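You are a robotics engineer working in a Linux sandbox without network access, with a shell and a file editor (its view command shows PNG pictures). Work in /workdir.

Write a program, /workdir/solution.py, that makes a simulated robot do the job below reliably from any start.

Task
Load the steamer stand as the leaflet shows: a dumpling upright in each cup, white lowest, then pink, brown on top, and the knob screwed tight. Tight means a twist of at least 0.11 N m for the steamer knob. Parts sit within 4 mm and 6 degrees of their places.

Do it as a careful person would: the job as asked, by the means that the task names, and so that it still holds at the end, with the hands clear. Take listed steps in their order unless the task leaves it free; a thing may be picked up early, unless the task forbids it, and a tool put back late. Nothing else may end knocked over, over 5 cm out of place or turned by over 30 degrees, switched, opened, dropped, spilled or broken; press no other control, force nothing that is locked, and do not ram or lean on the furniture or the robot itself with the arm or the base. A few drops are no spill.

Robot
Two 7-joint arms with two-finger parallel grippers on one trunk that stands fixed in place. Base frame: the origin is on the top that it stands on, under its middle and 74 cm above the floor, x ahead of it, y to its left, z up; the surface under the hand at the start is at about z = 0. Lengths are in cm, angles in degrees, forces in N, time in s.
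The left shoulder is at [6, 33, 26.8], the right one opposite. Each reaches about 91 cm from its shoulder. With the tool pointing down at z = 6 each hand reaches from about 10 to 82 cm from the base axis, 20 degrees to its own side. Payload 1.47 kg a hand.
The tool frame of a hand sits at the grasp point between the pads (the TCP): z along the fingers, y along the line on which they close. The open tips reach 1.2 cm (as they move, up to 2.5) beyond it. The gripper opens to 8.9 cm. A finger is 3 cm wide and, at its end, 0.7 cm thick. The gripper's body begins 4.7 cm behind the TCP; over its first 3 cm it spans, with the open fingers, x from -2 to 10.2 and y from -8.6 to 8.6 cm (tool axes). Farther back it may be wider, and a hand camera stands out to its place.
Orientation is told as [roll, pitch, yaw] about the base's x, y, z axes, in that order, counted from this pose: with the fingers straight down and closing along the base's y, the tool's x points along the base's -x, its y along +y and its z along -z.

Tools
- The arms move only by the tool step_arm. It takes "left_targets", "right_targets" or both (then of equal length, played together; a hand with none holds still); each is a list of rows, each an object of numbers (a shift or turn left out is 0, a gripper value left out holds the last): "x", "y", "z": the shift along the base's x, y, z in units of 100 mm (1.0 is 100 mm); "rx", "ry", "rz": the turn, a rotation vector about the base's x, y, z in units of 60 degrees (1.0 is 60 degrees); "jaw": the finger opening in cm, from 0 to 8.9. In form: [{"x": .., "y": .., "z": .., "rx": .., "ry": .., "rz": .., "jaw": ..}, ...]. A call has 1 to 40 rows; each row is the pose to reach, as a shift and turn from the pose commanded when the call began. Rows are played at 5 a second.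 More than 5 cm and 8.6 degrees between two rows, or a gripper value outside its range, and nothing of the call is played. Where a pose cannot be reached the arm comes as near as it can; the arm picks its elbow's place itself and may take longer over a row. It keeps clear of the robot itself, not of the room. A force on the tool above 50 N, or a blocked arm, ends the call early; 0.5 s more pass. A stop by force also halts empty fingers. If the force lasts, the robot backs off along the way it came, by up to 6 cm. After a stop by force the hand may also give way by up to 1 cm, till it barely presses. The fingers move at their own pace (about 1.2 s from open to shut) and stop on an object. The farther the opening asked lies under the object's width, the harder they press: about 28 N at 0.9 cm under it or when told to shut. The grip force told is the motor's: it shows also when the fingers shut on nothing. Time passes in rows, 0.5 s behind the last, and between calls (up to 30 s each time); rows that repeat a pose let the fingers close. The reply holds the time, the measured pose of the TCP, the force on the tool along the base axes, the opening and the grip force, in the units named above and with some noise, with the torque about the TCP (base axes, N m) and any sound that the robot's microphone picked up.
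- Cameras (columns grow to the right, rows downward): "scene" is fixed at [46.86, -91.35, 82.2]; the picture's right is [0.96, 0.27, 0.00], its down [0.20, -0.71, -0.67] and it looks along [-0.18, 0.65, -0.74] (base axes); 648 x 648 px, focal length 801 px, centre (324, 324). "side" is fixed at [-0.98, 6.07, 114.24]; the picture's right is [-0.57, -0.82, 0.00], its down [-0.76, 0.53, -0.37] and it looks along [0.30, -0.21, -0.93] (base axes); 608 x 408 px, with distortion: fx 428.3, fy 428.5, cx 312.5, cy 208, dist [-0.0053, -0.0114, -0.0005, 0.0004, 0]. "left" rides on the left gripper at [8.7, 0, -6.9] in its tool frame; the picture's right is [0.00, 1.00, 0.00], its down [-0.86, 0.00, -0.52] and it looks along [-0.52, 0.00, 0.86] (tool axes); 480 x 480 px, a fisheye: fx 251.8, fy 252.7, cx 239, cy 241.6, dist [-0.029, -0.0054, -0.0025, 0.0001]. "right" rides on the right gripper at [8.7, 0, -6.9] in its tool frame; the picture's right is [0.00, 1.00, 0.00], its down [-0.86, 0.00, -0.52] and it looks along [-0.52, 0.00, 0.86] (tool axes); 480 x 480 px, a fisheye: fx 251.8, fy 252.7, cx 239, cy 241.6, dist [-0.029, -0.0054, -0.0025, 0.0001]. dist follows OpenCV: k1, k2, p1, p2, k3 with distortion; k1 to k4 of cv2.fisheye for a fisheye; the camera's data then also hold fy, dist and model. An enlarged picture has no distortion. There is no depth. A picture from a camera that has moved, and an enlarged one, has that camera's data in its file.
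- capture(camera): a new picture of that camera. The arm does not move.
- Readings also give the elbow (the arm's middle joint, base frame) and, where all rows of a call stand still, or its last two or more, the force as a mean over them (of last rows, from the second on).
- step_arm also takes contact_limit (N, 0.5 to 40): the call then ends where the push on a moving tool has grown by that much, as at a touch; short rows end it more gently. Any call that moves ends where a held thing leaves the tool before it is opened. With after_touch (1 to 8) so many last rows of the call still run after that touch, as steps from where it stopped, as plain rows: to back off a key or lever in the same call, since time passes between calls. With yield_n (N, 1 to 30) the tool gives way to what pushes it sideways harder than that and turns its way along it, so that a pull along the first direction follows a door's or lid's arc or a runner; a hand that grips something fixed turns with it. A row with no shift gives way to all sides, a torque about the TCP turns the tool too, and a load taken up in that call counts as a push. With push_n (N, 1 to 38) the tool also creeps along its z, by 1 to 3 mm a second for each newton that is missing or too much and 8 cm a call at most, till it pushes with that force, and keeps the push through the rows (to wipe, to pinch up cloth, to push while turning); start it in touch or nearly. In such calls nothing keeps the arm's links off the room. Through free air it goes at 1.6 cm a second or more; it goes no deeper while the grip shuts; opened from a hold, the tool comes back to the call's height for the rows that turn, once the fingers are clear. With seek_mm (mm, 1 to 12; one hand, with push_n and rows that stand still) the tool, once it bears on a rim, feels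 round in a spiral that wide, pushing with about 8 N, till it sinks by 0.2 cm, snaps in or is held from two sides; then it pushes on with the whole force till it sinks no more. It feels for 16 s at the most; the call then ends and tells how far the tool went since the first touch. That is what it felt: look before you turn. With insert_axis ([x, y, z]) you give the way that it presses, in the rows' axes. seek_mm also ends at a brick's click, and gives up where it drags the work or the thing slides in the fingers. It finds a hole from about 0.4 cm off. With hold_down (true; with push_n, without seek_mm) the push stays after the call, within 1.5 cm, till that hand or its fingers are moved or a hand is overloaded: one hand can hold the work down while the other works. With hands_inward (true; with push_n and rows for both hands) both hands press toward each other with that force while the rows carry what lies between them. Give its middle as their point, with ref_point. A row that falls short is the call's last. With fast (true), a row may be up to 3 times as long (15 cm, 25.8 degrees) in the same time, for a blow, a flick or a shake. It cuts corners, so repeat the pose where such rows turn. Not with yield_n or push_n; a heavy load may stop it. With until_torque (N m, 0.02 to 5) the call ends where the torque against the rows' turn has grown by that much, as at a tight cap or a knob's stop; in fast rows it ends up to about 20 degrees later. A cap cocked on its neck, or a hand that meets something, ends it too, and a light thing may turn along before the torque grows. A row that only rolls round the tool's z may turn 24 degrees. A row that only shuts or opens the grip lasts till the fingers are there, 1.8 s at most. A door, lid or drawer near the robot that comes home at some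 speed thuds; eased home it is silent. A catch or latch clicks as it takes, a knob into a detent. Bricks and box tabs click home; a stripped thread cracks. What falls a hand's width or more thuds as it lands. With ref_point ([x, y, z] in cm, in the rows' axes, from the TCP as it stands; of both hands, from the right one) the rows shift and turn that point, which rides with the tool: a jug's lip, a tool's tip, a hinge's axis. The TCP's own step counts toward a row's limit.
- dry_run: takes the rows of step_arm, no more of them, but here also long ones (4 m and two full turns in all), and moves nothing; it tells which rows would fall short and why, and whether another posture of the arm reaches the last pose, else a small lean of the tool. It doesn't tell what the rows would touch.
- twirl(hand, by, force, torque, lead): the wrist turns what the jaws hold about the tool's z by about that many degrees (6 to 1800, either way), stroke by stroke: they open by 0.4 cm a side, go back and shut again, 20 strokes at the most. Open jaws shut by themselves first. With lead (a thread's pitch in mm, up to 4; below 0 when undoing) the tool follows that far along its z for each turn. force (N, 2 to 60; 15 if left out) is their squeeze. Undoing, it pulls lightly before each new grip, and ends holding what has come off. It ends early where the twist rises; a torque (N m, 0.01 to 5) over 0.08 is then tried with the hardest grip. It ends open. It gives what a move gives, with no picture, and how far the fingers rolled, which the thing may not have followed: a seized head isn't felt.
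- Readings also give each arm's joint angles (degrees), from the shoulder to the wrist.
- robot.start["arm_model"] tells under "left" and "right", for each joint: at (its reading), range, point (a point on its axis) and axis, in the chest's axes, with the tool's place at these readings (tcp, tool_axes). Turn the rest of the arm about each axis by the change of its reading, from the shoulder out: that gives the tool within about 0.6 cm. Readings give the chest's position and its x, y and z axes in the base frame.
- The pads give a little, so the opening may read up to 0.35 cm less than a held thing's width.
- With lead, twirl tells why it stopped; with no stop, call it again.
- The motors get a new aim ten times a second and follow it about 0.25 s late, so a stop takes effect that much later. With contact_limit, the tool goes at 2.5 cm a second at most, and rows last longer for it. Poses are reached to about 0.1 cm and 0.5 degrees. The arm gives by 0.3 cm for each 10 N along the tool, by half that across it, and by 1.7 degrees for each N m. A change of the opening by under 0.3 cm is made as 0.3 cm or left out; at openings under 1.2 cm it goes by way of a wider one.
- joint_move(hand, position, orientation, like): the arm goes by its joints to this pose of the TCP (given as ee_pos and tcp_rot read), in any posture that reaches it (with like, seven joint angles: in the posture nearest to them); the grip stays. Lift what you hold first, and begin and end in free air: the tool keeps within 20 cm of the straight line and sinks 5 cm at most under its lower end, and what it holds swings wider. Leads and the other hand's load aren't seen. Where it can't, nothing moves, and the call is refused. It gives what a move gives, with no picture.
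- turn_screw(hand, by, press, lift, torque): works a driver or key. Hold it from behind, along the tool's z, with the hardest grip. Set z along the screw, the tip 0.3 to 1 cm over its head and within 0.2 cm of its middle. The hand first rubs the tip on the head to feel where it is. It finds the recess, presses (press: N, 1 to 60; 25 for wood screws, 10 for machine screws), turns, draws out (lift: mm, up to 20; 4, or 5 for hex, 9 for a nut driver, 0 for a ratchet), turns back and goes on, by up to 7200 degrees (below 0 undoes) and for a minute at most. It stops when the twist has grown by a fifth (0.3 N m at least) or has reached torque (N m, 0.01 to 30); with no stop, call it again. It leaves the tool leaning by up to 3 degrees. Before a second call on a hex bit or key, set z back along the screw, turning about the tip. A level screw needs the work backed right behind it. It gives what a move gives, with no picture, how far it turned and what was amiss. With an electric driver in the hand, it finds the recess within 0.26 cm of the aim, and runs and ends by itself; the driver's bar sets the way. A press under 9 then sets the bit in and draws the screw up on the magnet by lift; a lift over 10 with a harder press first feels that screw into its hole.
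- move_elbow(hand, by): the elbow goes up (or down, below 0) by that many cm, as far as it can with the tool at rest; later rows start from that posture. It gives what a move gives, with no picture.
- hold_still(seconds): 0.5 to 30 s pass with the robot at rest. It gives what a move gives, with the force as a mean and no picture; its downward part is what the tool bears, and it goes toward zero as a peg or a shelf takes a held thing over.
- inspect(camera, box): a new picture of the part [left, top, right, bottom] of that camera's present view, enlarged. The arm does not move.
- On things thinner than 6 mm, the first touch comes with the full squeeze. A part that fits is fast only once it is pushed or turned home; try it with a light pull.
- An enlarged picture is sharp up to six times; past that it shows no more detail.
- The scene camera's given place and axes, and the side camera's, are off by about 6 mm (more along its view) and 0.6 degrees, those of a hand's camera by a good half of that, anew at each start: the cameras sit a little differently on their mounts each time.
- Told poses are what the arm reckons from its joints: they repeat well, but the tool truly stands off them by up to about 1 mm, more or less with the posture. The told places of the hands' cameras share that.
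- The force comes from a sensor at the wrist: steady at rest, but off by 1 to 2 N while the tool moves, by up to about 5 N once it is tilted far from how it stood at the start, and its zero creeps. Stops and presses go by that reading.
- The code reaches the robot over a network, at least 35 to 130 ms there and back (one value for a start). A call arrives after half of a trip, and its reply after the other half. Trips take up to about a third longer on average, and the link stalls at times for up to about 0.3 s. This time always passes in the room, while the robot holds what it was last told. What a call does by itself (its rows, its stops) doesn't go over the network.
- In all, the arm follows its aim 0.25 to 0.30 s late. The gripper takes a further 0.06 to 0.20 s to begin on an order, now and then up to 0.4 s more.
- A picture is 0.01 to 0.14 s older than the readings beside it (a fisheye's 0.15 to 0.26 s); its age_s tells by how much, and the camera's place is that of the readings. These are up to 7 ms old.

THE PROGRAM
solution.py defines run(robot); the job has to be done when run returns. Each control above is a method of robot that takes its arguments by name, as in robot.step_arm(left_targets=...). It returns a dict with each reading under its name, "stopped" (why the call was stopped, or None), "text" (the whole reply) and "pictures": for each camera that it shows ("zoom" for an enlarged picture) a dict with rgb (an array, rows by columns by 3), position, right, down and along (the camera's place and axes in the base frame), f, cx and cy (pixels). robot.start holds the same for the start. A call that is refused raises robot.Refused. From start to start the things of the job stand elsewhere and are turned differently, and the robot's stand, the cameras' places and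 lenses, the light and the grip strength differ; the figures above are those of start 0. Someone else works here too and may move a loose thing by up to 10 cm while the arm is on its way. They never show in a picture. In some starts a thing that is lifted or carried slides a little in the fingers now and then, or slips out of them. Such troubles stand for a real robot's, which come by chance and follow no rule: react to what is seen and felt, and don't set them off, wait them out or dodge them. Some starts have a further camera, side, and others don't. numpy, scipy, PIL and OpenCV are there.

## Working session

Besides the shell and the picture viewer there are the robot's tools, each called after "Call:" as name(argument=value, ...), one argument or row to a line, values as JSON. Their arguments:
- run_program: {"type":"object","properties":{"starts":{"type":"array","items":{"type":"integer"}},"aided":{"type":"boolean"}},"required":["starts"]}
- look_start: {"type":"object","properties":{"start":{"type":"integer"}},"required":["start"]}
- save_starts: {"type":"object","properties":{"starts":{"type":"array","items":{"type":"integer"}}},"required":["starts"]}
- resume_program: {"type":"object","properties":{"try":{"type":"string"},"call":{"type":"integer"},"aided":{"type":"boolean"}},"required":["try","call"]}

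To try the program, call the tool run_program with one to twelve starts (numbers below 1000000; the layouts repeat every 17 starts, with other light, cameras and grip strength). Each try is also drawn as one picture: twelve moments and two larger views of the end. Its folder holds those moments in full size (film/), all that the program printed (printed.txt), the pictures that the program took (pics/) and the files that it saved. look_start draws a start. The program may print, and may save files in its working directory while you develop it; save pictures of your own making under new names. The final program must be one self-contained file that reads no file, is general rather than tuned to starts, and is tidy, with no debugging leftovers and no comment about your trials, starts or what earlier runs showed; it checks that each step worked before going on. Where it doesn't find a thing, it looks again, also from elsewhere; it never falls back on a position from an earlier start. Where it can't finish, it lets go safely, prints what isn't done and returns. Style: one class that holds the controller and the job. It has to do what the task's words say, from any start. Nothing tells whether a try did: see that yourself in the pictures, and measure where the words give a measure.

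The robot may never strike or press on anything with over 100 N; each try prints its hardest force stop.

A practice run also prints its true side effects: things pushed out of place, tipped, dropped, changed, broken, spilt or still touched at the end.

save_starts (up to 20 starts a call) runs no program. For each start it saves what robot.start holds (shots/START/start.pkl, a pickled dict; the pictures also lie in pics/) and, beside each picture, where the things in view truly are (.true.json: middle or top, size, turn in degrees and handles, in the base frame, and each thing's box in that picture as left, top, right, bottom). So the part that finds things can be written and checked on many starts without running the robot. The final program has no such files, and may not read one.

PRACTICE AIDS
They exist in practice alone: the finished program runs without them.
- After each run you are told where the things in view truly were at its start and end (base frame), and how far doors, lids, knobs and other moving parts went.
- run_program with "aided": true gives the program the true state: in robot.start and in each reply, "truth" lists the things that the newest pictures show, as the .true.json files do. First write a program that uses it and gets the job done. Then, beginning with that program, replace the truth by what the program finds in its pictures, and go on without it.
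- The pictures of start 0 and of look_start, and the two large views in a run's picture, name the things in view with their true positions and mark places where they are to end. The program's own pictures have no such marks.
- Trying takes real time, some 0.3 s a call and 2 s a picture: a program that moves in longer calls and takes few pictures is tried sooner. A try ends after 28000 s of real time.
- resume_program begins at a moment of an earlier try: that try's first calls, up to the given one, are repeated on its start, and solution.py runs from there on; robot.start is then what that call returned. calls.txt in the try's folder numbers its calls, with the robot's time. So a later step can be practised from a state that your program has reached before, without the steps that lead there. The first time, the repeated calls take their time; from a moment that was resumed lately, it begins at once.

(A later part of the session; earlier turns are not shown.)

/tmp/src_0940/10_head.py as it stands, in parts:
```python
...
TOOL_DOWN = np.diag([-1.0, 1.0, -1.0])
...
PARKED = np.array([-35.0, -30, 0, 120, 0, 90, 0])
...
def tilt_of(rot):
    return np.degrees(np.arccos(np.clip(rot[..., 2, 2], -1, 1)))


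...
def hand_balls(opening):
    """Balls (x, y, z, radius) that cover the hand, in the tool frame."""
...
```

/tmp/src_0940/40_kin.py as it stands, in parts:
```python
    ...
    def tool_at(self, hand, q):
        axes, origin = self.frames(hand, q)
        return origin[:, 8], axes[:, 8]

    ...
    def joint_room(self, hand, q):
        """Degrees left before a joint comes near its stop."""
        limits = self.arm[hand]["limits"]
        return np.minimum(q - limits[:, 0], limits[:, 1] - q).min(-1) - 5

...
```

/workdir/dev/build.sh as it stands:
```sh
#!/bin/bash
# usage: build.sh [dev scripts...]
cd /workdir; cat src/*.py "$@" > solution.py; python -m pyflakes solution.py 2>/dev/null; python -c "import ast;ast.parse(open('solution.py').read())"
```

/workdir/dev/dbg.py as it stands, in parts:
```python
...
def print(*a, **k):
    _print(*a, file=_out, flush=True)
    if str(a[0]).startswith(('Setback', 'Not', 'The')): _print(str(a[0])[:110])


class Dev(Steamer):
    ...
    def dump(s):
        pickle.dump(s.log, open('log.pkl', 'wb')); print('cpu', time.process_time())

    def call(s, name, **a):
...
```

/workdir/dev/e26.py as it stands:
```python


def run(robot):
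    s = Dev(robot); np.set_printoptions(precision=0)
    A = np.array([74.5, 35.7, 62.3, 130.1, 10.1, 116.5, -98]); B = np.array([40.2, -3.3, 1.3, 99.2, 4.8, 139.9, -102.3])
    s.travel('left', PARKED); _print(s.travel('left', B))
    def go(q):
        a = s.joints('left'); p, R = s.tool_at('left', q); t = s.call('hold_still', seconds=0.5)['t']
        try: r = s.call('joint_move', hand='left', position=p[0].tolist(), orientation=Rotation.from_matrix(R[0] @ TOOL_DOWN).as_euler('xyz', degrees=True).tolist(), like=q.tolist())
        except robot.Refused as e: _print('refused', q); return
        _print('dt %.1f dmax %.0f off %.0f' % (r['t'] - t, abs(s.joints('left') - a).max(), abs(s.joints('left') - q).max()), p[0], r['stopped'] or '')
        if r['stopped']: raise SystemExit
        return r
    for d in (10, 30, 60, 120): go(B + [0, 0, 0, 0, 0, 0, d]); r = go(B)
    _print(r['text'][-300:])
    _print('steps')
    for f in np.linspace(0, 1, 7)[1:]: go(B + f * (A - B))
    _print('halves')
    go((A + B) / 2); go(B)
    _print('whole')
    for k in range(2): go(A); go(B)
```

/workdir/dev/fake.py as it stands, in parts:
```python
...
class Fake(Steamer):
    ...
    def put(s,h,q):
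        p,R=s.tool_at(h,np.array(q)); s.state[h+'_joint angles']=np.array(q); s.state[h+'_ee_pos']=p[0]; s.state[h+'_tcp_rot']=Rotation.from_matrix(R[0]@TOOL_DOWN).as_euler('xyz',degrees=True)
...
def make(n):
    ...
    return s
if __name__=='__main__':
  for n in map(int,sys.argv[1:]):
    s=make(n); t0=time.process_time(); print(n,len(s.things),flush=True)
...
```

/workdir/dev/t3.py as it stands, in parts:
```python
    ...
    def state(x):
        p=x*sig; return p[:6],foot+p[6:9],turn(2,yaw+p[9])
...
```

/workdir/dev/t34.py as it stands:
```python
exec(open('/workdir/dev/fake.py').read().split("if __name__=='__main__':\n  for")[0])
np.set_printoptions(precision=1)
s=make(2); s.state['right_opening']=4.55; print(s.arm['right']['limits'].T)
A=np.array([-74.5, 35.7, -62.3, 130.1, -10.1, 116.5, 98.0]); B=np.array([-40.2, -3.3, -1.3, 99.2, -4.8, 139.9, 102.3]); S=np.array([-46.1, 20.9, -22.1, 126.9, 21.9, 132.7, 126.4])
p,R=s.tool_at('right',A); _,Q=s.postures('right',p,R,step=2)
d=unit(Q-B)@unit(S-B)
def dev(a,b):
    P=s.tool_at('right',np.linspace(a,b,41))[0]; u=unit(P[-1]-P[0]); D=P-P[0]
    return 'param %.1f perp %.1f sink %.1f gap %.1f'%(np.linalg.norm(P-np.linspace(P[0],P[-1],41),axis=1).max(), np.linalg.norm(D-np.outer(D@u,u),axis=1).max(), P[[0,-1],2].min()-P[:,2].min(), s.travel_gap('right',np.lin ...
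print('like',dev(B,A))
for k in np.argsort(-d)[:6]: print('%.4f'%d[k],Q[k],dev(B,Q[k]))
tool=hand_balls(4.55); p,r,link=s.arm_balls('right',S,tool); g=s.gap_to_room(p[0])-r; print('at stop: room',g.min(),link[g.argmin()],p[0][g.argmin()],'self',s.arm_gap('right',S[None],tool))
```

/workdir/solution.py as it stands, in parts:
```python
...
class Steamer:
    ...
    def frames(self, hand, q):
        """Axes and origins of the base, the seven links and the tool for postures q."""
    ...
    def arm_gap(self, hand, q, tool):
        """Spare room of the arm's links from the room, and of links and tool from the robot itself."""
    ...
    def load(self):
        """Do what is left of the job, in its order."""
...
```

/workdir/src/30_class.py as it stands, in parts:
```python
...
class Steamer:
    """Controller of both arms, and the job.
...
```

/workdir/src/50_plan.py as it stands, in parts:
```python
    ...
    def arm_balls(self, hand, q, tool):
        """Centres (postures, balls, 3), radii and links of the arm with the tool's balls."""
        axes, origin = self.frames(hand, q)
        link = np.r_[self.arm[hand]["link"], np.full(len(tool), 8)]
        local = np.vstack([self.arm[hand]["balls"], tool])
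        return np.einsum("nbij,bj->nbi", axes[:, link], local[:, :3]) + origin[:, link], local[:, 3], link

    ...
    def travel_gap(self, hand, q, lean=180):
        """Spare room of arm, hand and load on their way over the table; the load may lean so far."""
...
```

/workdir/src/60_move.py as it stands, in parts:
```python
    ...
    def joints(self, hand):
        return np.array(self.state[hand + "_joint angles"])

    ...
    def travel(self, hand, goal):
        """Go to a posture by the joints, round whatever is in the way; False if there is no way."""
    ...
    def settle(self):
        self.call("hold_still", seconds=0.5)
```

```bash
cd /workdir && python - <<'E'
s=open('dev/e26.py').read()
s=s.replace("A = np.array([74.5, 35.7, 62.3, 130.1, 10.1, 116.5, -98]); B = np.array([40.2, -3.3, 1.3, 99.2, 4.8, 139.9, -102.3])","A = np.array([-74.5, 35.7, -62.3, 130.1, -10.1, 116.5, 98]); B = np.array([-40.2, -3.3, -1.3, 99.2, -4.8, 139.9, 102.3])")
s=s.replace("    for d in (10, 30, 60, 120): go(B + [0, 0, 0, 0, 0, 0, d]); r = go(B)\n    _print(r['text'][-300:])\n","    for d in (0, 0, -60): go(B + [0, 0, 0, 0, 0, 0, d]); r = go(B)\n").replace("range(2): go(A)","range(3): go(A)")
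open('dev/e26.py','w').write(s)
E
dev/build.sh dev/dbg.py dev/e26.py; ls runs/054_start87/film runs/055_start87/film; cat >> dev/t34.py <<'E'
print(s.tool_at('left',np.array([A,B]))[0],s.arm['left']['sign'],s.arm['right']['sign'])
E
python dev/t34.py | tail -2
```

```text
runs/054_start87/film:
00_415s.png
01_415s.png
02_415s.png
03_423s.png
04_423s.png
05_423s.png
06_423s.png
07_423s.png
08_423s.png
09_423s.png
10_423s.png
11_423s.png

runs/055_start87/film:
00_0s.png
01_6s.png
02_12s.png
03_17s.png
04_22s.png
05_27s.png
06_27s.png
07_32s.png
08_38s.png
09_44s.png
10_49s.png
11_51s.png
[[-10.2  38.9  21.8]
 [ 21.5  49.1  40.5]] [-1.  1. -1.  1. -1.  1. -1.] [1. 1. 1. 1. 1. 1. 1.]
```

Call:
run_program(
  starts=[87],
  aided=true,
)

```text
start 87: the program ran to its end; ended at 61 s after 42 calls; force stops 0; side effects: none; picture: runs/056_start87/film.png
truly, at the start (base frame, cm): steamer stand middle [19.5, -10.3, 8.1], turned -56.0 degrees; steamer plate middle [20.3, 11.7, 2.3], turned 172.0 degrees; white dumpling middle [47.3, -15.8, 1.6], turned -60.0 degrees; white dumpling middle [27.6, -37.1, 2.0], turned 50.0 degrees; white dumpling middle [38.1, -26.5, 1.6], turned -162.0 degrees; white dumpling middle [43.5, -48.1, 2.0], turned 128.0 degrees; steamer plate middle [46.2, 16.7, 2.3], turned -81.0 degrees; pink dumpling middle [46.0, -25.5, 1.6], turned -49.0 degrees; pink dumpling middle [33.1, -50.4, 2.0], turned 63.0 degrees; pink dumpling middle [15.5, -24.6, 1.6], turned -152.0 degrees; pink dumpling middle [34.9, -34.1, 2.0], turned 103.0 degrees; steamer plate middle [41.6, -1.7, 2.3], turned -17.0 degrees; brown dumpling middle [28.5, -24.1, 1.6], turned -161.0 degrees; brown dumpling middle [56.7, -56.2, 1.6], turned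 116.0 degrees; brown dumpling middle [15.9, -50.4, 1.6], turned -128.0 degrees; brown dumpling middle [40.3, -55.0, 1.6], turned 25.0 degrees
truly, at the end (base frame, cm): steamer stand middle [19.5, -10.3, 8.1], turned -56.0 degrees; steamer plate middle [20.3, 11.7, 2.3], turned 172.0 degrees; white dumpling middle [47.3, -15.8, 1.6], turned -60.0 degrees; white dumpling middle [27.6, -37.1, 2.0], turned 50.0 degrees; white dumpling middle [38.1, -26.5, 1.6], turned -162.0 degrees; white dumpling middle [43.5, -48.1, 2.0], turned 128.0 degrees; steamer plate middle [46.2, 16.7, 2.3], turned -81.0 degrees; pink dumpling middle [46.0, -25.5, 1.6], turned -49.0 degrees; pink dumpling middle [33.1, -50.4, 2.0], turned 63.0 degrees; pink dumpling middle [15.5, -24.6, 1.6], turned -152.0 degrees; pink dumpling middle [34.9, -34.1, 2.0], turned 103.0 degrees; steamer plate middle [41.6, -1.7, 2.3], turned -17.0 degrees; brown dumpling middle [28.5, -24.1, 1.6], turned -161.0 degrees; brown dumpling middle [56.7, -56.2, 1.6], turned 116.0 degrees; brown dumpling middle [15.9, -50.4, 1.6], turned -128.0 degrees; brown dumpling middle [40.3, -55.0, 1.6], turned 25.0 degrees
True
dt 0.8 dmax 0 off 1 [21. 49. 40.] 
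dt 0.9 dmax 0 off 1 [21. 49. 40.] 
dt 0.8 dmax 0 off 1 [21. 49. 40.] 
dt 0.8 dmax 0 off 1 [21. 49. 40.] 
dt 2.0 dmax 60 off 2 [21. 49. 40.] 
dt 2.0 dmax 60 off 0 [21. 49. 40.] 
steps
dt 1.8 dmax 8 off 2 [17. 54. 35.] 
dt 1.1 dmax 8 off 4 [10. 56. 30.] 
dt 1.2 dmax 16 off 1 [ 3. 55. 26.] 
dt 1.2 dmax 8 off 1 [-3. 51. 23.] 
dt 1.0 dmax 10 off 2 [-8. 46. 22.] 
dt 1.8 dmax 12 off 0 [-10.  39.  22.] 
halves
dt 2.2 dmax 29 off 1 [ 3. 55. 26.] 
dt 1.4 dmax 27 off 11 [21. 49. 40.] 
whole
dt 2.8 dmax 51 off 0 [-10.  39.  22.] 
dt 2.2 dmax 51 off 10 [21. 49. 40.] 
dt 2.4 dmax 51 off 0 [-10.  39.  22.] 
dt 2.4 dmax 63 off 3 [21. 49. 40.] 
dt 2.1 dmax 63 off 0 [-10.  39.  22.] 
dt 2.3 dmax 58 off 3 [21. 49. 40.]
```

```bash
cd /workdir && cat > dev/e26.py <<'E'


def run(robot):
    s = Dev(robot); np.set_printoptions(precision=1)
    A = np.array([-74.5, 35.7, -62.3, 130.1, -10.1, 116.5, 98]); B = np.array([-40.2, -3.3, -1.3, 99.2, -4.8, 139.9, 102.3])
    s.travel('left', PARKED)
    def go(q):
        a = s.joints('left'); p, R = s.tool_at('left', q); t = s.state['t']
        try: r = Steamer.call(s, 'joint_move', hand='left', position=p[0].tolist(), orientation=Rotation.from_matrix(R[0] @ TOOL_DOWN).as_euler('xyz', degrees=True).tolist(), like=q.tolist())
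        except robot.Refused as e: return -9
        if r['stopped']: _print(r['stopped']); raise SystemExit
        return r['t'] - t - 0.8 - abs(s.joints('left') - a).max() / 50
    def test(name, a, b, n=4):
        s.travel('left', a); s.settle(); P = s.tool_at('left', np.linspace(a, b, 21))[0]
        _print(name, 'bow %.1f len %.0f dmax %.0f' % (np.linalg.norm(P - np.linspace(P[0], P[-1], 21), axis=1).max(), np.linalg.norm(P[0] - P[-1]), abs(a - b).max()), np.array([go(q) for _ in range(n) for q in (b, a)]))
    for f in (0.5, 0.6, 0.7, 0.78, 0.85, 0.9, 0.95, 1): test('from A %.2f' % f, A, A + f * (B - A))
    for f in (0.6, 0.75, 0.85, 0.95): test('from B %.2f' % f, B, B + f * (A - B))
    for d in (50, 70, 80, 90, 100, 110): test('J1 %d' % d, PARKED, PARKED - [d, 0, 0, 0, 0, 0, 0])
E
dev/build.sh dev/dbg.py dev/e26.py
```

```text
(no output)
```

Call:
run_program(
  starts=[87],
  aided=true,
)

```text
start 87: the program ran to its end; ended at 384 s after 180 calls; force stops 0; side effects: none; picture: runs/057_start87/film.png
truly, at the start (base frame, cm): steamer stand middle [19.5, -10.3, 8.1], turned -56.0 degrees; steamer plate middle [20.3, 11.7, 2.3], turned 172.0 degrees; white dumpling middle [47.3, -15.8, 1.6], turned -60.0 degrees; white dumpling middle [27.6, -37.1, 2.0], turned 50.0 degrees; white dumpling middle [38.1, -26.5, 1.6], turned -162.0 degrees; white dumpling middle [43.5, -48.1, 2.0], turned 128.0 degrees; steamer plate middle [46.2, 16.7, 2.3], turned -81.0 degrees; pink dumpling middle [46.0, -25.5, 1.6], turned -49.0 degrees; pink dumpling middle [33.1, -50.4, 2.0], turned 63.0 degrees; pink dumpling middle [15.5, -24.6, 1.6], turned -152.0 degrees; pink dumpling middle [34.9, -34.1, 2.0], turned 103.0 degrees; steamer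 plate middle [41.6, -1.7, 2.3], turned -17.0 degrees; brown dumpling middle [28.5, -24.1, 1.6], turned -161.0 degrees; brown dumpling middle [56.7, -56.2, 1.6], turned 116.0 degrees; brown dumpling middle [15.9, -50.4, 1.6], turned -128.0 degrees; brown dumpling middle [40.3, -55.0, 1.6], turned 25.0 degrees
truly, at the end (base frame, cm): steamer stand middle [19.5, -10.3, 8.1], turned -56.0 degrees; steamer plate middle [20.3, 11.7, 2.3], turned 172.0 degrees; white dumpling middle [47.3, -15.8, 1.6], turned -60.0 degrees; white dumpling middle [27.6, -37.1, 2.0], turned 50.0 degrees; white dumpling middle [38.1, -26.5, 1.6], turned -162.0 degrees; white dumpling middle [43.5, -48.1, 2.0], turned 128.0 degrees; steamer plate middle [46.2, 16.7, 2.3], turned -81.0 degrees; pink dumpling middle [46.0, -25.5, 1.6], turned -49.0 degrees; pink dumpling middle [33.1, -50.4, 2.0], turned 63.0 degrees; pink dumpling middle [15.5, -24.6, 1.6], turned -152.0 degrees; pink dumpling middle [34.9, -34.1, 2.0], turned 103.0 degrees; steamer plate middle [41.6, -1.7, 2.3], turned -17.0 degrees; brown dumpling middle [28.5, -24.1, 1.6], turned -161.0 degrees; brown dumpling middle [56.7, -56.2, 1.6], turned 116.0 degrees; brown dumpling middle [15.9, -50.4, 1.6], turned -128.0 degrees; brown dumpling middle [40.3, -55.0, 1.6], turned 25.0 degrees
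from A 0.50 bow 3.1 len 21 dmax 30 [0.2 0.1 0.8 0.8 0.1 0.  0.1 0.2]
from A 0.60 bow 4.5 len 25 dmax 37 [-0.   0.2  0.8  0.9  0.8  0.8 -0.   0.1]
from A 0.70 bow 6.1 len 29 dmax 43 [ 0.8  0.8 -0.   0.2 -0.   0.1  0.8  0.8]
from A 0.78 bow 7.5 len 32 dmax 48 [-0.   0.1 -0.   0.1  0.8  0.1  0.2  0.8]
from A 0.85 bow 8.8 len 34 dmax 52 [ 0.8 -0.   0.2  0.9  0.8  0.8  0.8  0.9]
from A 0.90 bow 9.8 len 36 dmax 55 [0.3 0.1 0.9 0.3 0.2 0.  0.  0.9]
from A 0.95 bow 10.9 len 37 dmax 58 [1.  0.2 0.3 0.3 0.9 1.2 0.4 0.5]
from A 1.00 bow 11.9 len 38 dmax 61 [1.  0.3 0.4 1.  0.6 0.6 0.2 0.1]
from B 0.60 bow 4.8 len 27 dmax 37 [0.2 0.1 0.1 0.1 0.  0.3 0.9 0.8]
from B 0.75 bow 7.2 len 32 dmax 46 [ 1.   0.   0.1  0.8  0.8  0.2  0.1 -0. ]
from B 0.85 bow 9.0 len 35 dmax 52 [ 1.   1.   1.1  0.7  0.2  0.3 -0.   0.2]
from B 0.95 bow 10.9 len 37 dmax 58 [0.9 1.  1.1 1.  0.3 0.2 0.9 1.2]
J1 50 bow 3.0 len 27 dmax 50 [0.8 0.1 0.  0.7 0.8 0.1 0.  0.7]
J1 70 bow 5.7 len 36 dmax 70 [ 0.7  0.8  0.9 -0.1  0.   0.7  0.7  0.9]
J1 80 bow 7.4 len 41 dmax 80 [ 0.8  0.  -0.   0.8 -0.   0.1  0.8  0.1]
J1 90 bow 9.3 len 45 dmax 90 [-0.   0.8  0.2 -0.  -0.  -0.   0.8  0.8]
J1 100 bow 11.3 len 49 dmax 100 [ 0.1  0.2  0.8 -0.  -0.  -0.  -0.   0.2]
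J1 110 bow 13.5 len 52 dmax 110 [-0.   0.2 -0.  -0.  -0.  -0.  -0.   0.2]
```

```bash
cd /workdir && cat > dev/e27.py <<'E'


def run(robot):
    s = Dev(robot); rng = np.random.default_rng(int(abs(robot.start['pictures']['scene']['position'][0]) * 100)); out = []
    s.travel('left', PARKED); s.travel('right', np.array([-20., -30, 0, 120, 0, 90, 0]))
    def go(q):
        a = s.joints('left'); p, R = s.tool_at('left', q); t = s.state['t']
        try: r = Steamer.call(s, 'joint_move', hand='left', position=p[0].tolist(), orientation=Rotation.from_matrix(R[0] @ TOOL_DOWN).as_euler('xyz', degrees=True).tolist(), like=q.tolist())
        except robot.Refused as e: return dict(a=a, q=q, dt=None)
        if r['stopped']: _print(r['stopped']); raise SystemExit
        return dict(a=a, q=q, b=s.joints('left'), dt=r['t'] - t)
    def free(a, b):
        q = np.linspace(a, b, 15); P, R = s.tool_at('left', q)
        if P[:, 2].min() < 35 or P[:, 0].max() > 42 or P[:, 1].min() < 24 or P[:, 1].max() > 85 or P[:, 0].min() < -25 or tilt_of(R @ TOOL_DOWN).max() > 80 or s.joint_room('left', q).min() < 3: return False
        p = s.arm_balls('left', q, hand_balls(8.9))[0]
        return p[..., 0].max() < 46 and s.travel_gap('left', q).min() > 0
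    while len(out) < 110:
        c = rng.uniform([-110, -50, -60, 60, -60, 40, -120], [-20, 25, 60, 135, 60, 140, 120]); d = rng.uniform(15, 100) / 2 * rng.choice([-1, 1], 7) * rng.uniform(0.6, 1, 7)
        a, b = c - d, c + d; P = s.tool_at('left', np.linspace(a, b, 15))[0]
        if np.linalg.norm(P - np.linspace(P[0], P[-1], 15), axis=1).max() > 16 or P[:, 2].min() < P[[0, -1], 2].min() - 3.5 or abs(a - s.joints('left')).max() > 100: continue
        if not free(a, b) or not free(s.joints('left'), a): continue
        for q in np.linspace(s.joints('left'), a, int(abs(a - s.joints('left')).max() / 35) + 2)[1:]: go(q)
        s.settle()
        out.append([go(q) for q in (b, a, b, a)]); pickle.dump(out, open('legs.pkl', 'wb'))
E
dev/build.sh dev/dbg.py dev/e27.py
```

```text
(no output)
```

Call:
run_program(
  starts=[87,85],
  aided=true,
)

```text
start 87: the simulator could not run this start; take another

start 85: the simulator could not run this start; take another
```

```bash
cd /workdir && cp dev/final_v3.py solution.py && cat > dev/t35.py <<'E'
exec(open('/workdir/dev/fake.py').read().split("if __name__=='__main__':\n  for")[0])
np.set_printoptions(precision=1)
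s=make(2); s.put('right',[-20., -30, 0, 120, 0, 90, 0])
from scipy.spatial.transform import Slerp
def feats(h,a,b):
    q=np.linspace(a,b,31); P,R=s.tool_at(h,q); r=Rotation.from_matrix(R); sl=Slerp([0,1],r[[0,-1]])(np.linspace(0,1,31))
    tip=P+R[:,:,2]*2.5; T=tilt_of(R@TOOL_DOWN); o=s.frames(h,q)[1]
    return dict(dmax=abs(a-b).max(),len=np.linalg.norm(P[0]-P[-1]),bow=np.linalg.norm(P-np.linspace(P[0],P[-1],31),axis=1).max(),sink=P[[0,-1],2].min()-P[:,2].min(),
      odev=np.degrees((r*sl.inv()).magnitude().max()),rot=np.degrees((r[0]*r[-1].inv()).magnitude()),gap=s.arm_gap(h,q,hand_balls(8.9)).min(),tiltup=T.max()-T[[0,-1]].max(),j2=min(abs(a[1]),abs(b[1])),wbow=np.linalg.norm(o[:,6]-np.linspace(o[0,6],o[-1,6],31),axis=1).max())
if __name__=='__main__':
  rows=[]
  for f in glob.glob('runs/058*/legs.pkl'):
    for L in pickle.load(open(f,'rb')):
        ex=np.array([m['dt']-0.8-abs(m['q']-m['a']).max()/50 if m['dt'] else 9 for m in L])
        r=np.where(ex>0.65,ex-0.8,ex); rows.append((np.median(r),ex,feats('left',L[0]['a'],L[0]['q'])))
  rows.sort(key=lambda r:-r[0]); print(len(rows),np.histogram([r[0] for r in rows],[-1,0,.05,.1,.15,.2,.3,.5,1,99])[0])
  for m,ex,F in rows[:26]: print('%.2f'%m,ex,' '.join('%s %.0f'%kv for kv in F.items()))
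  print('high bow')
  for m,ex,F in sorted(rows,key=lambda r:-r[2]['bow'])[:14]: print('%.2f'%m,ex,' '.join('%s %.0f'%kv for kv in F.items()))
E
python dev/t35.py
```

```text
33 [12 13  5  0  1  0  0  0  2]
3.24 [0.1 9.  0.1 7.2] dmax 45 len 20 bow 6 sink 2 odev 11 rot 60 gap 5 tiltup 0 j2 7 wbow 5
2.34 [ 9.  -3.5  9.  -3.6] dmax 210 len 32 bow 43 sink 0 odev 104 rot 76 gap 4 tiltup 88 j2 24 wbow 5
0.19 [0.8 0.3 0.2 0.2] dmax 38 len 29 bow 5 sink 0 odev 4 rot 99 gap 2 tiltup 0 j2 10 wbow 9
0.08 [0.  0.3 0.1 0.1] dmax 44 len 44 bow 13 sink 0 odev 12 rot 100 gap 10 tiltup 0 j2 20 wbow 11
0.07 [0.  0.9 0.  0.1] dmax 64 len 36 bow 14 sink 0 odev 16 rot 111 gap 5 tiltup 0 j2 9 wbow 15
0.06 [ 0.2  0.1 -0.  -0.1] dmax 41 len 11 bow 4 sink 0 odev 6 rot 71 gap 3 tiltup 0 j2 12 wbow 4
0.06 [ 0.1 -0.   0.2  0.8] dmax 19 len 9 bow 1 sink 0 odev 1 rot 43 gap 10 tiltup 0 j2 19 wbow 1
0.06 [ 0.3 -0.   0.9  0.1] dmax 17 len 19 bow 2 sink 0 odev 2 rot 46 gap 9 tiltup 0 j2 35 wbow 1
0.05 [0.1 0.  0.9 0. ] dmax 18 len 15 bow 1 sink 0 odev 1 rot 29 gap 3 tiltup 0 j2 42 wbow 1
0.04 [0.8 0.9 0.7 0.9] dmax 50 len 51 bow 7 sink 0 odev 12 rot 54 gap 2 tiltup 0 j2 14 wbow 9
0.03 [0.8 0.8 0.9 0.2] dmax 16 len 25 bow 2 sink 0 odev 0 rot 49 gap 10 tiltup 0 j2 28 wbow 1
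0.03 [-0.   0.9  0.8  0.9] dmax 21 len 26 bow 2 sink 0 odev 2 rot 10 gap 7 tiltup 1 j2 16 wbow 2
0.03 [0.7 0.  0.  0.1] dmax 23 len 27 bow 3 sink 0 odev 4 rot 32 gap 10 tiltup 0 j2 4 wbow 4
0.03 [0.9 0.8 0.8 0. ] dmax 20 len 27 bow 3 sink 0 odev 3 rot 66 gap 3 tiltup 0 j2 38 wbow 2
0.02 [0.  0.8 0.  0. ] dmax 30 len 12 bow 1 sink 0 odev 3 rot 44 gap 11 tiltup 0 j2 20 wbow 2
0.02 [ 0.1 -0.   0.9 -0. ] dmax 32 len 43 bow 5 sink 0 odev 4 rot 77 gap 8 tiltup 0 j2 18 wbow 2
0.02 [ 0.   0.   0.1 -0.1] dmax 24 len 6 bow 1 sink 0 odev 2 rot 27 gap 11 tiltup 0 j2 10 wbow 1
0.01 [-0.   0.1 -0.   0.2] dmax 21 len 27 bow 2 sink 0 odev 2 rot 56 gap 11 tiltup 0 j2 6 wbow 2
0.01 [-0.   0.3 -0.   0.1] dmax 27 len 22 bow 0 sink 0 odev 3 rot 34 gap 10 tiltup 0 j2 13 wbow 1
0.01 [-0.1  0.1 -0.1  0.1] dmax 33 len 16 bow 2 sink 0 odev 3 rot 37 gap 3 tiltup 0 j2 17 wbow 2
0.01 [-0.   0.1 -0.1  0.1] dmax 27 len 46 bow 7 sink 0 odev 9 rot 85 gap 11 tiltup 0 j2 4 wbow 7
-0.00 [ 0.8 -0.1  0.  -0. ] dmax 34 len 21 bow 5 sink 0 odev 7 rot 71 gap 7 tiltup 0 j2 35 wbow 3
-0.00 [-0.1  0.8 -0.   0. ] dmax 23 len 18 bow 0 sink 0 odev 3 rot 37 gap 14 tiltup 0 j2 2 wbow 2
-0.00 [ 0.   0.1 -0.  -0. ] dmax 20 len 18 bow 1 sink 0 odev 2 rot 16 gap 5 tiltup 0 j2 32 wbow 2
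-0.00 [0.7 0.8 0.8 0.8] dmax 39 len 30 bow 1 sink 0 odev 4 rot 54 gap 1 tiltup 0 j2 4 wbow 4
-0.01 [ 0.1  0.8  0.8 -0. ] dmax 26 len 29 bow 3 sink 0 odev 5 rot 31 gap 5 tiltup 0 j2 5 wbow 4
high bow
2.34 [ 9.  -3.5  9.  -3.6] dmax 210 len 32 bow 43 sink 0 odev 104 rot 76 gap 4 tiltup 88 j2 24 wbow 5
0.07 [0.  0.9 0.  0.1] dmax 64 len 36 bow 14 sink 0 odev 16 rot 111 gap 5 tiltup 0 j2 9 wbow 15
-0.02 [ 0.8  0.2 -0.  -0. ] dmax 41 len 59 bow 13 sink 1 odev 6 rot 133 gap 12 tiltup 0 j2 7 wbow 4
0.08 [0.  0.3 0.1 0.1] dmax 44 len 44 bow 13 sink 0 odev 12 rot 100 gap 10 tiltup 0 j2 20 wbow 11
-0.01 [-0.  -0.   0.1  0.8] dmax 30 len 53 bow 7 sink 0 odev 6 rot 58 gap 13 tiltup 0 j2 2 wbow 3
0.01 [-0.   0.1 -0.1  0.1] dmax 27 len 46 bow 7 sink 0 odev 9 rot 85 gap 11 tiltup 0 j2 4 wbow 7
0.04 [0.8 0.9 0.7 0.9] dmax 50 len 51 bow 7 sink 0 odev 12 rot 54 gap 2 tiltup 0 j2 14 wbow 9
3.24 [0.1 9.  0.1 7.2] dmax 45 len 20 bow 6 sink 2 odev 11 rot 60 gap 5 tiltup 0 j2 7 wbow 5
0.19 [0.8 0.3 0.2 0.2] dmax 38 len 29 bow 5 sink 0 odev 4 rot 99 gap 2 tiltup 0 j2 10 wbow 9
0.02 [ 0.1 -0.   0.9 -0. ] dmax 32 len 43 bow 5 sink 0 odev 4 rot 77 gap 8 tiltup 0 j2 18 wbow 2
-0.00 [ 0.8 -0.1  0.  -0. ] dmax 34 len 21 bow 5 sink 0 odev 7 rot 71 gap 7 tiltup 0 j2 35 wbow 3
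0.06 [ 0.2  0.1 -0.  -0.1] dmax 41 len 11 bow 4 sink 0 odev 6 rot 71 gap 3 tiltup 0 j2 12 wbow 4
-0.02 [ 0.8  0.1 -0.   0.8] dmax 36 len 39 bow 4 sink 0 odev 5 rot 27 gap 7 tiltup 0 j2 18 wbow 5
-0.01 [0.8 0.  0.7 0.1] dmax 57 len 47 bow 3 sink 0 odev 19 rot 89 gap 4 tiltup 0 j2 19 wbow 9
```

```bash
cd /workdir; ls; wc -l src/*; cat src/60_move.py
```

```text
dev
pics
runs
shots
solution.py
src
src_old
start0
   232 src/10_head.py
   209 src/20_vision.py
    26 src/30_class.py
   107 src/40_kin.py
   211 src/50_plan.py
   104 src/60_move.py
   238 src/70_look.py
   154 src/80_map.py
   208 src/85_hand.py
   463 src/90_job.py
  1952 total
    # ------------------------------------------------------------------ moving

    def call(self, name, **arguments):
        reply = getattr(self.robot, name)(**arguments)
        self.state.update(reply)
        return reply

    def joints(self, hand):
        return np.array(self.state[hand + "_joint angles"])

    def opening(self, hand):
        return self.state[hand + "_opening"]

    def force(self):
        return np.array(self.state[self.hand + "_contact_force"])

    def pose(self, hand):
        rot = Rotation.from_euler("xyz", self.state[hand + "_tcp_rot"], degrees=True).as_matrix()
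        return np.array(self.state[hand + "_ee_pos"]), rot @ TOOL_DOWN

    def travel(self, hand, goal):
        """Go to a posture by the joints, round whatever is in the way; False if there is no way."""
        barred = []
        while len(barred) < 4:
            chain = self.route(hand, self.joints(hand), goal, barred, 50)
            if chain is None and self.held is not None:
                chain = self.route(hand, self.joints(hand), goal, barred, 180)
            if chain is None:
                break
            try:
                for leg in zip(chain, chain[1:]):
                    self.swing(hand, *leg)
                return True
            except self.robot.Refused:
                barred.append(np.array(leg))
        return False

    def travel_to_any(self, hand, q):
        """Go to the easiest of several postures."""
        if len(q):
            cost = (self.awkwardness(hand, q) + crowding(self.travel_gap(hand, q), 2.0)
                    + np.linalg.norm(q - self.joints(hand), axis=1) / 250)
            for k in np.argsort(cost)[:12:4]:
                if cost[k] < 6 and self.travel(hand, q[k]):
                    return
        raise Setback("the %s arm cannot get there" % hand)

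    def swing(self, hand, start, goal):
        """One joint-wise leg, halved where the tool would stray from the straight line or a long one is refused."""
        length = abs(goal - start).max()
        if length < 0.5:
            return
        places, rots = self.tool_at(hand, np.linspace(start, goal, 13))
        if (np.linalg.norm(places - np.linspace(places[0], places[-1], 13), axis=1).max() < 14
                and places[:, 2].min() > places[[0, -1], 2].min() - 3):
            angles = Rotation.from_matrix(rots[-1] @ TOOL_DOWN).as_euler("xyz", degrees=True)
            try:
                reply = self.call("joint_move", hand=hand, position=places[-1].tolist(), orientation=angles.tolist(),
                                  like=goal.tolist())
                if reply["stopped"]:
                    raise Setback("the %s arm was stopped: %s" % (hand, reply["stopped"]))
                return
            except self.robot.Refused:
                if length < 90:
                    raise
        self.swing(hand, start, (start + goal) / 2)
        self.swing(hand, (start + goal) / 2, goal)

    def rows(self, shift, spin=(0, 0, 0), pace=2.0, twist=5.0, rest=0):
        """Rows along a straight line, pace cm and twist degrees apart; spin is a rotation vector."""
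        count = int(max(1, np.ceil(np.linalg.norm(shift) / pace), np.ceil(np.linalg.norm(spin) / twist)))
        count = min(count, 40 - rest)
        whole = np.r_[np.asarray(shift) / 10, np.asarray(spin) / 60]
        return [dict(zip(("x", "y", "z", "rx", "ry", "rz"), (whole * min(k / count, 1)).tolist()))
                for k in range(1, count + rest + 1)]

    def step(self, rows, **options):
        """Play rows with the working hand; True if the call ended early."""
        return bool(self.call("step_arm", **{self.hand + "_targets": rows}, **options)["stopped"])

    def glide(self, place, rot=None, pace=2.0, twist=5.0, rest=0, **options):
        """Move the working hand along a straight line to a pose; True if a touch that was asked for ended it."""
        here, facing = self.pose(self.hand)
        spin = np.zeros(3) if rot is None else Rotation.from_matrix(rot @ facing.T).as_rotvec(degrees=True)
        stopped = self.step(self.rows(place - here, spin, pace, twist, rest), **options)
        if stopped and not options:
            raise Setback("the hand was stopped: " + self.state["stopped"])
        if not stopped and np.linalg.norm(self.pose(self.hand)[0] - place) > 0.6:
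            raise Setback("the hand fell short of its aim")
        return stopped

    def shift(self, by, **options):
        return self.glide(self.pose(self.hand)[0] + by, **options)

    def set_jaw(self, opening):
        """Drive the fingers to an opening and wait until they are at rest."""
        for _ in range(8):
            before = self.opening(self.hand)
            if not self.step([{"jaw": float(opening)}]) and abs(self.opening(self.hand) - before) < 0.07:
                break

    def settle(self):
        self.call("hold_still", seconds=0.5)
```

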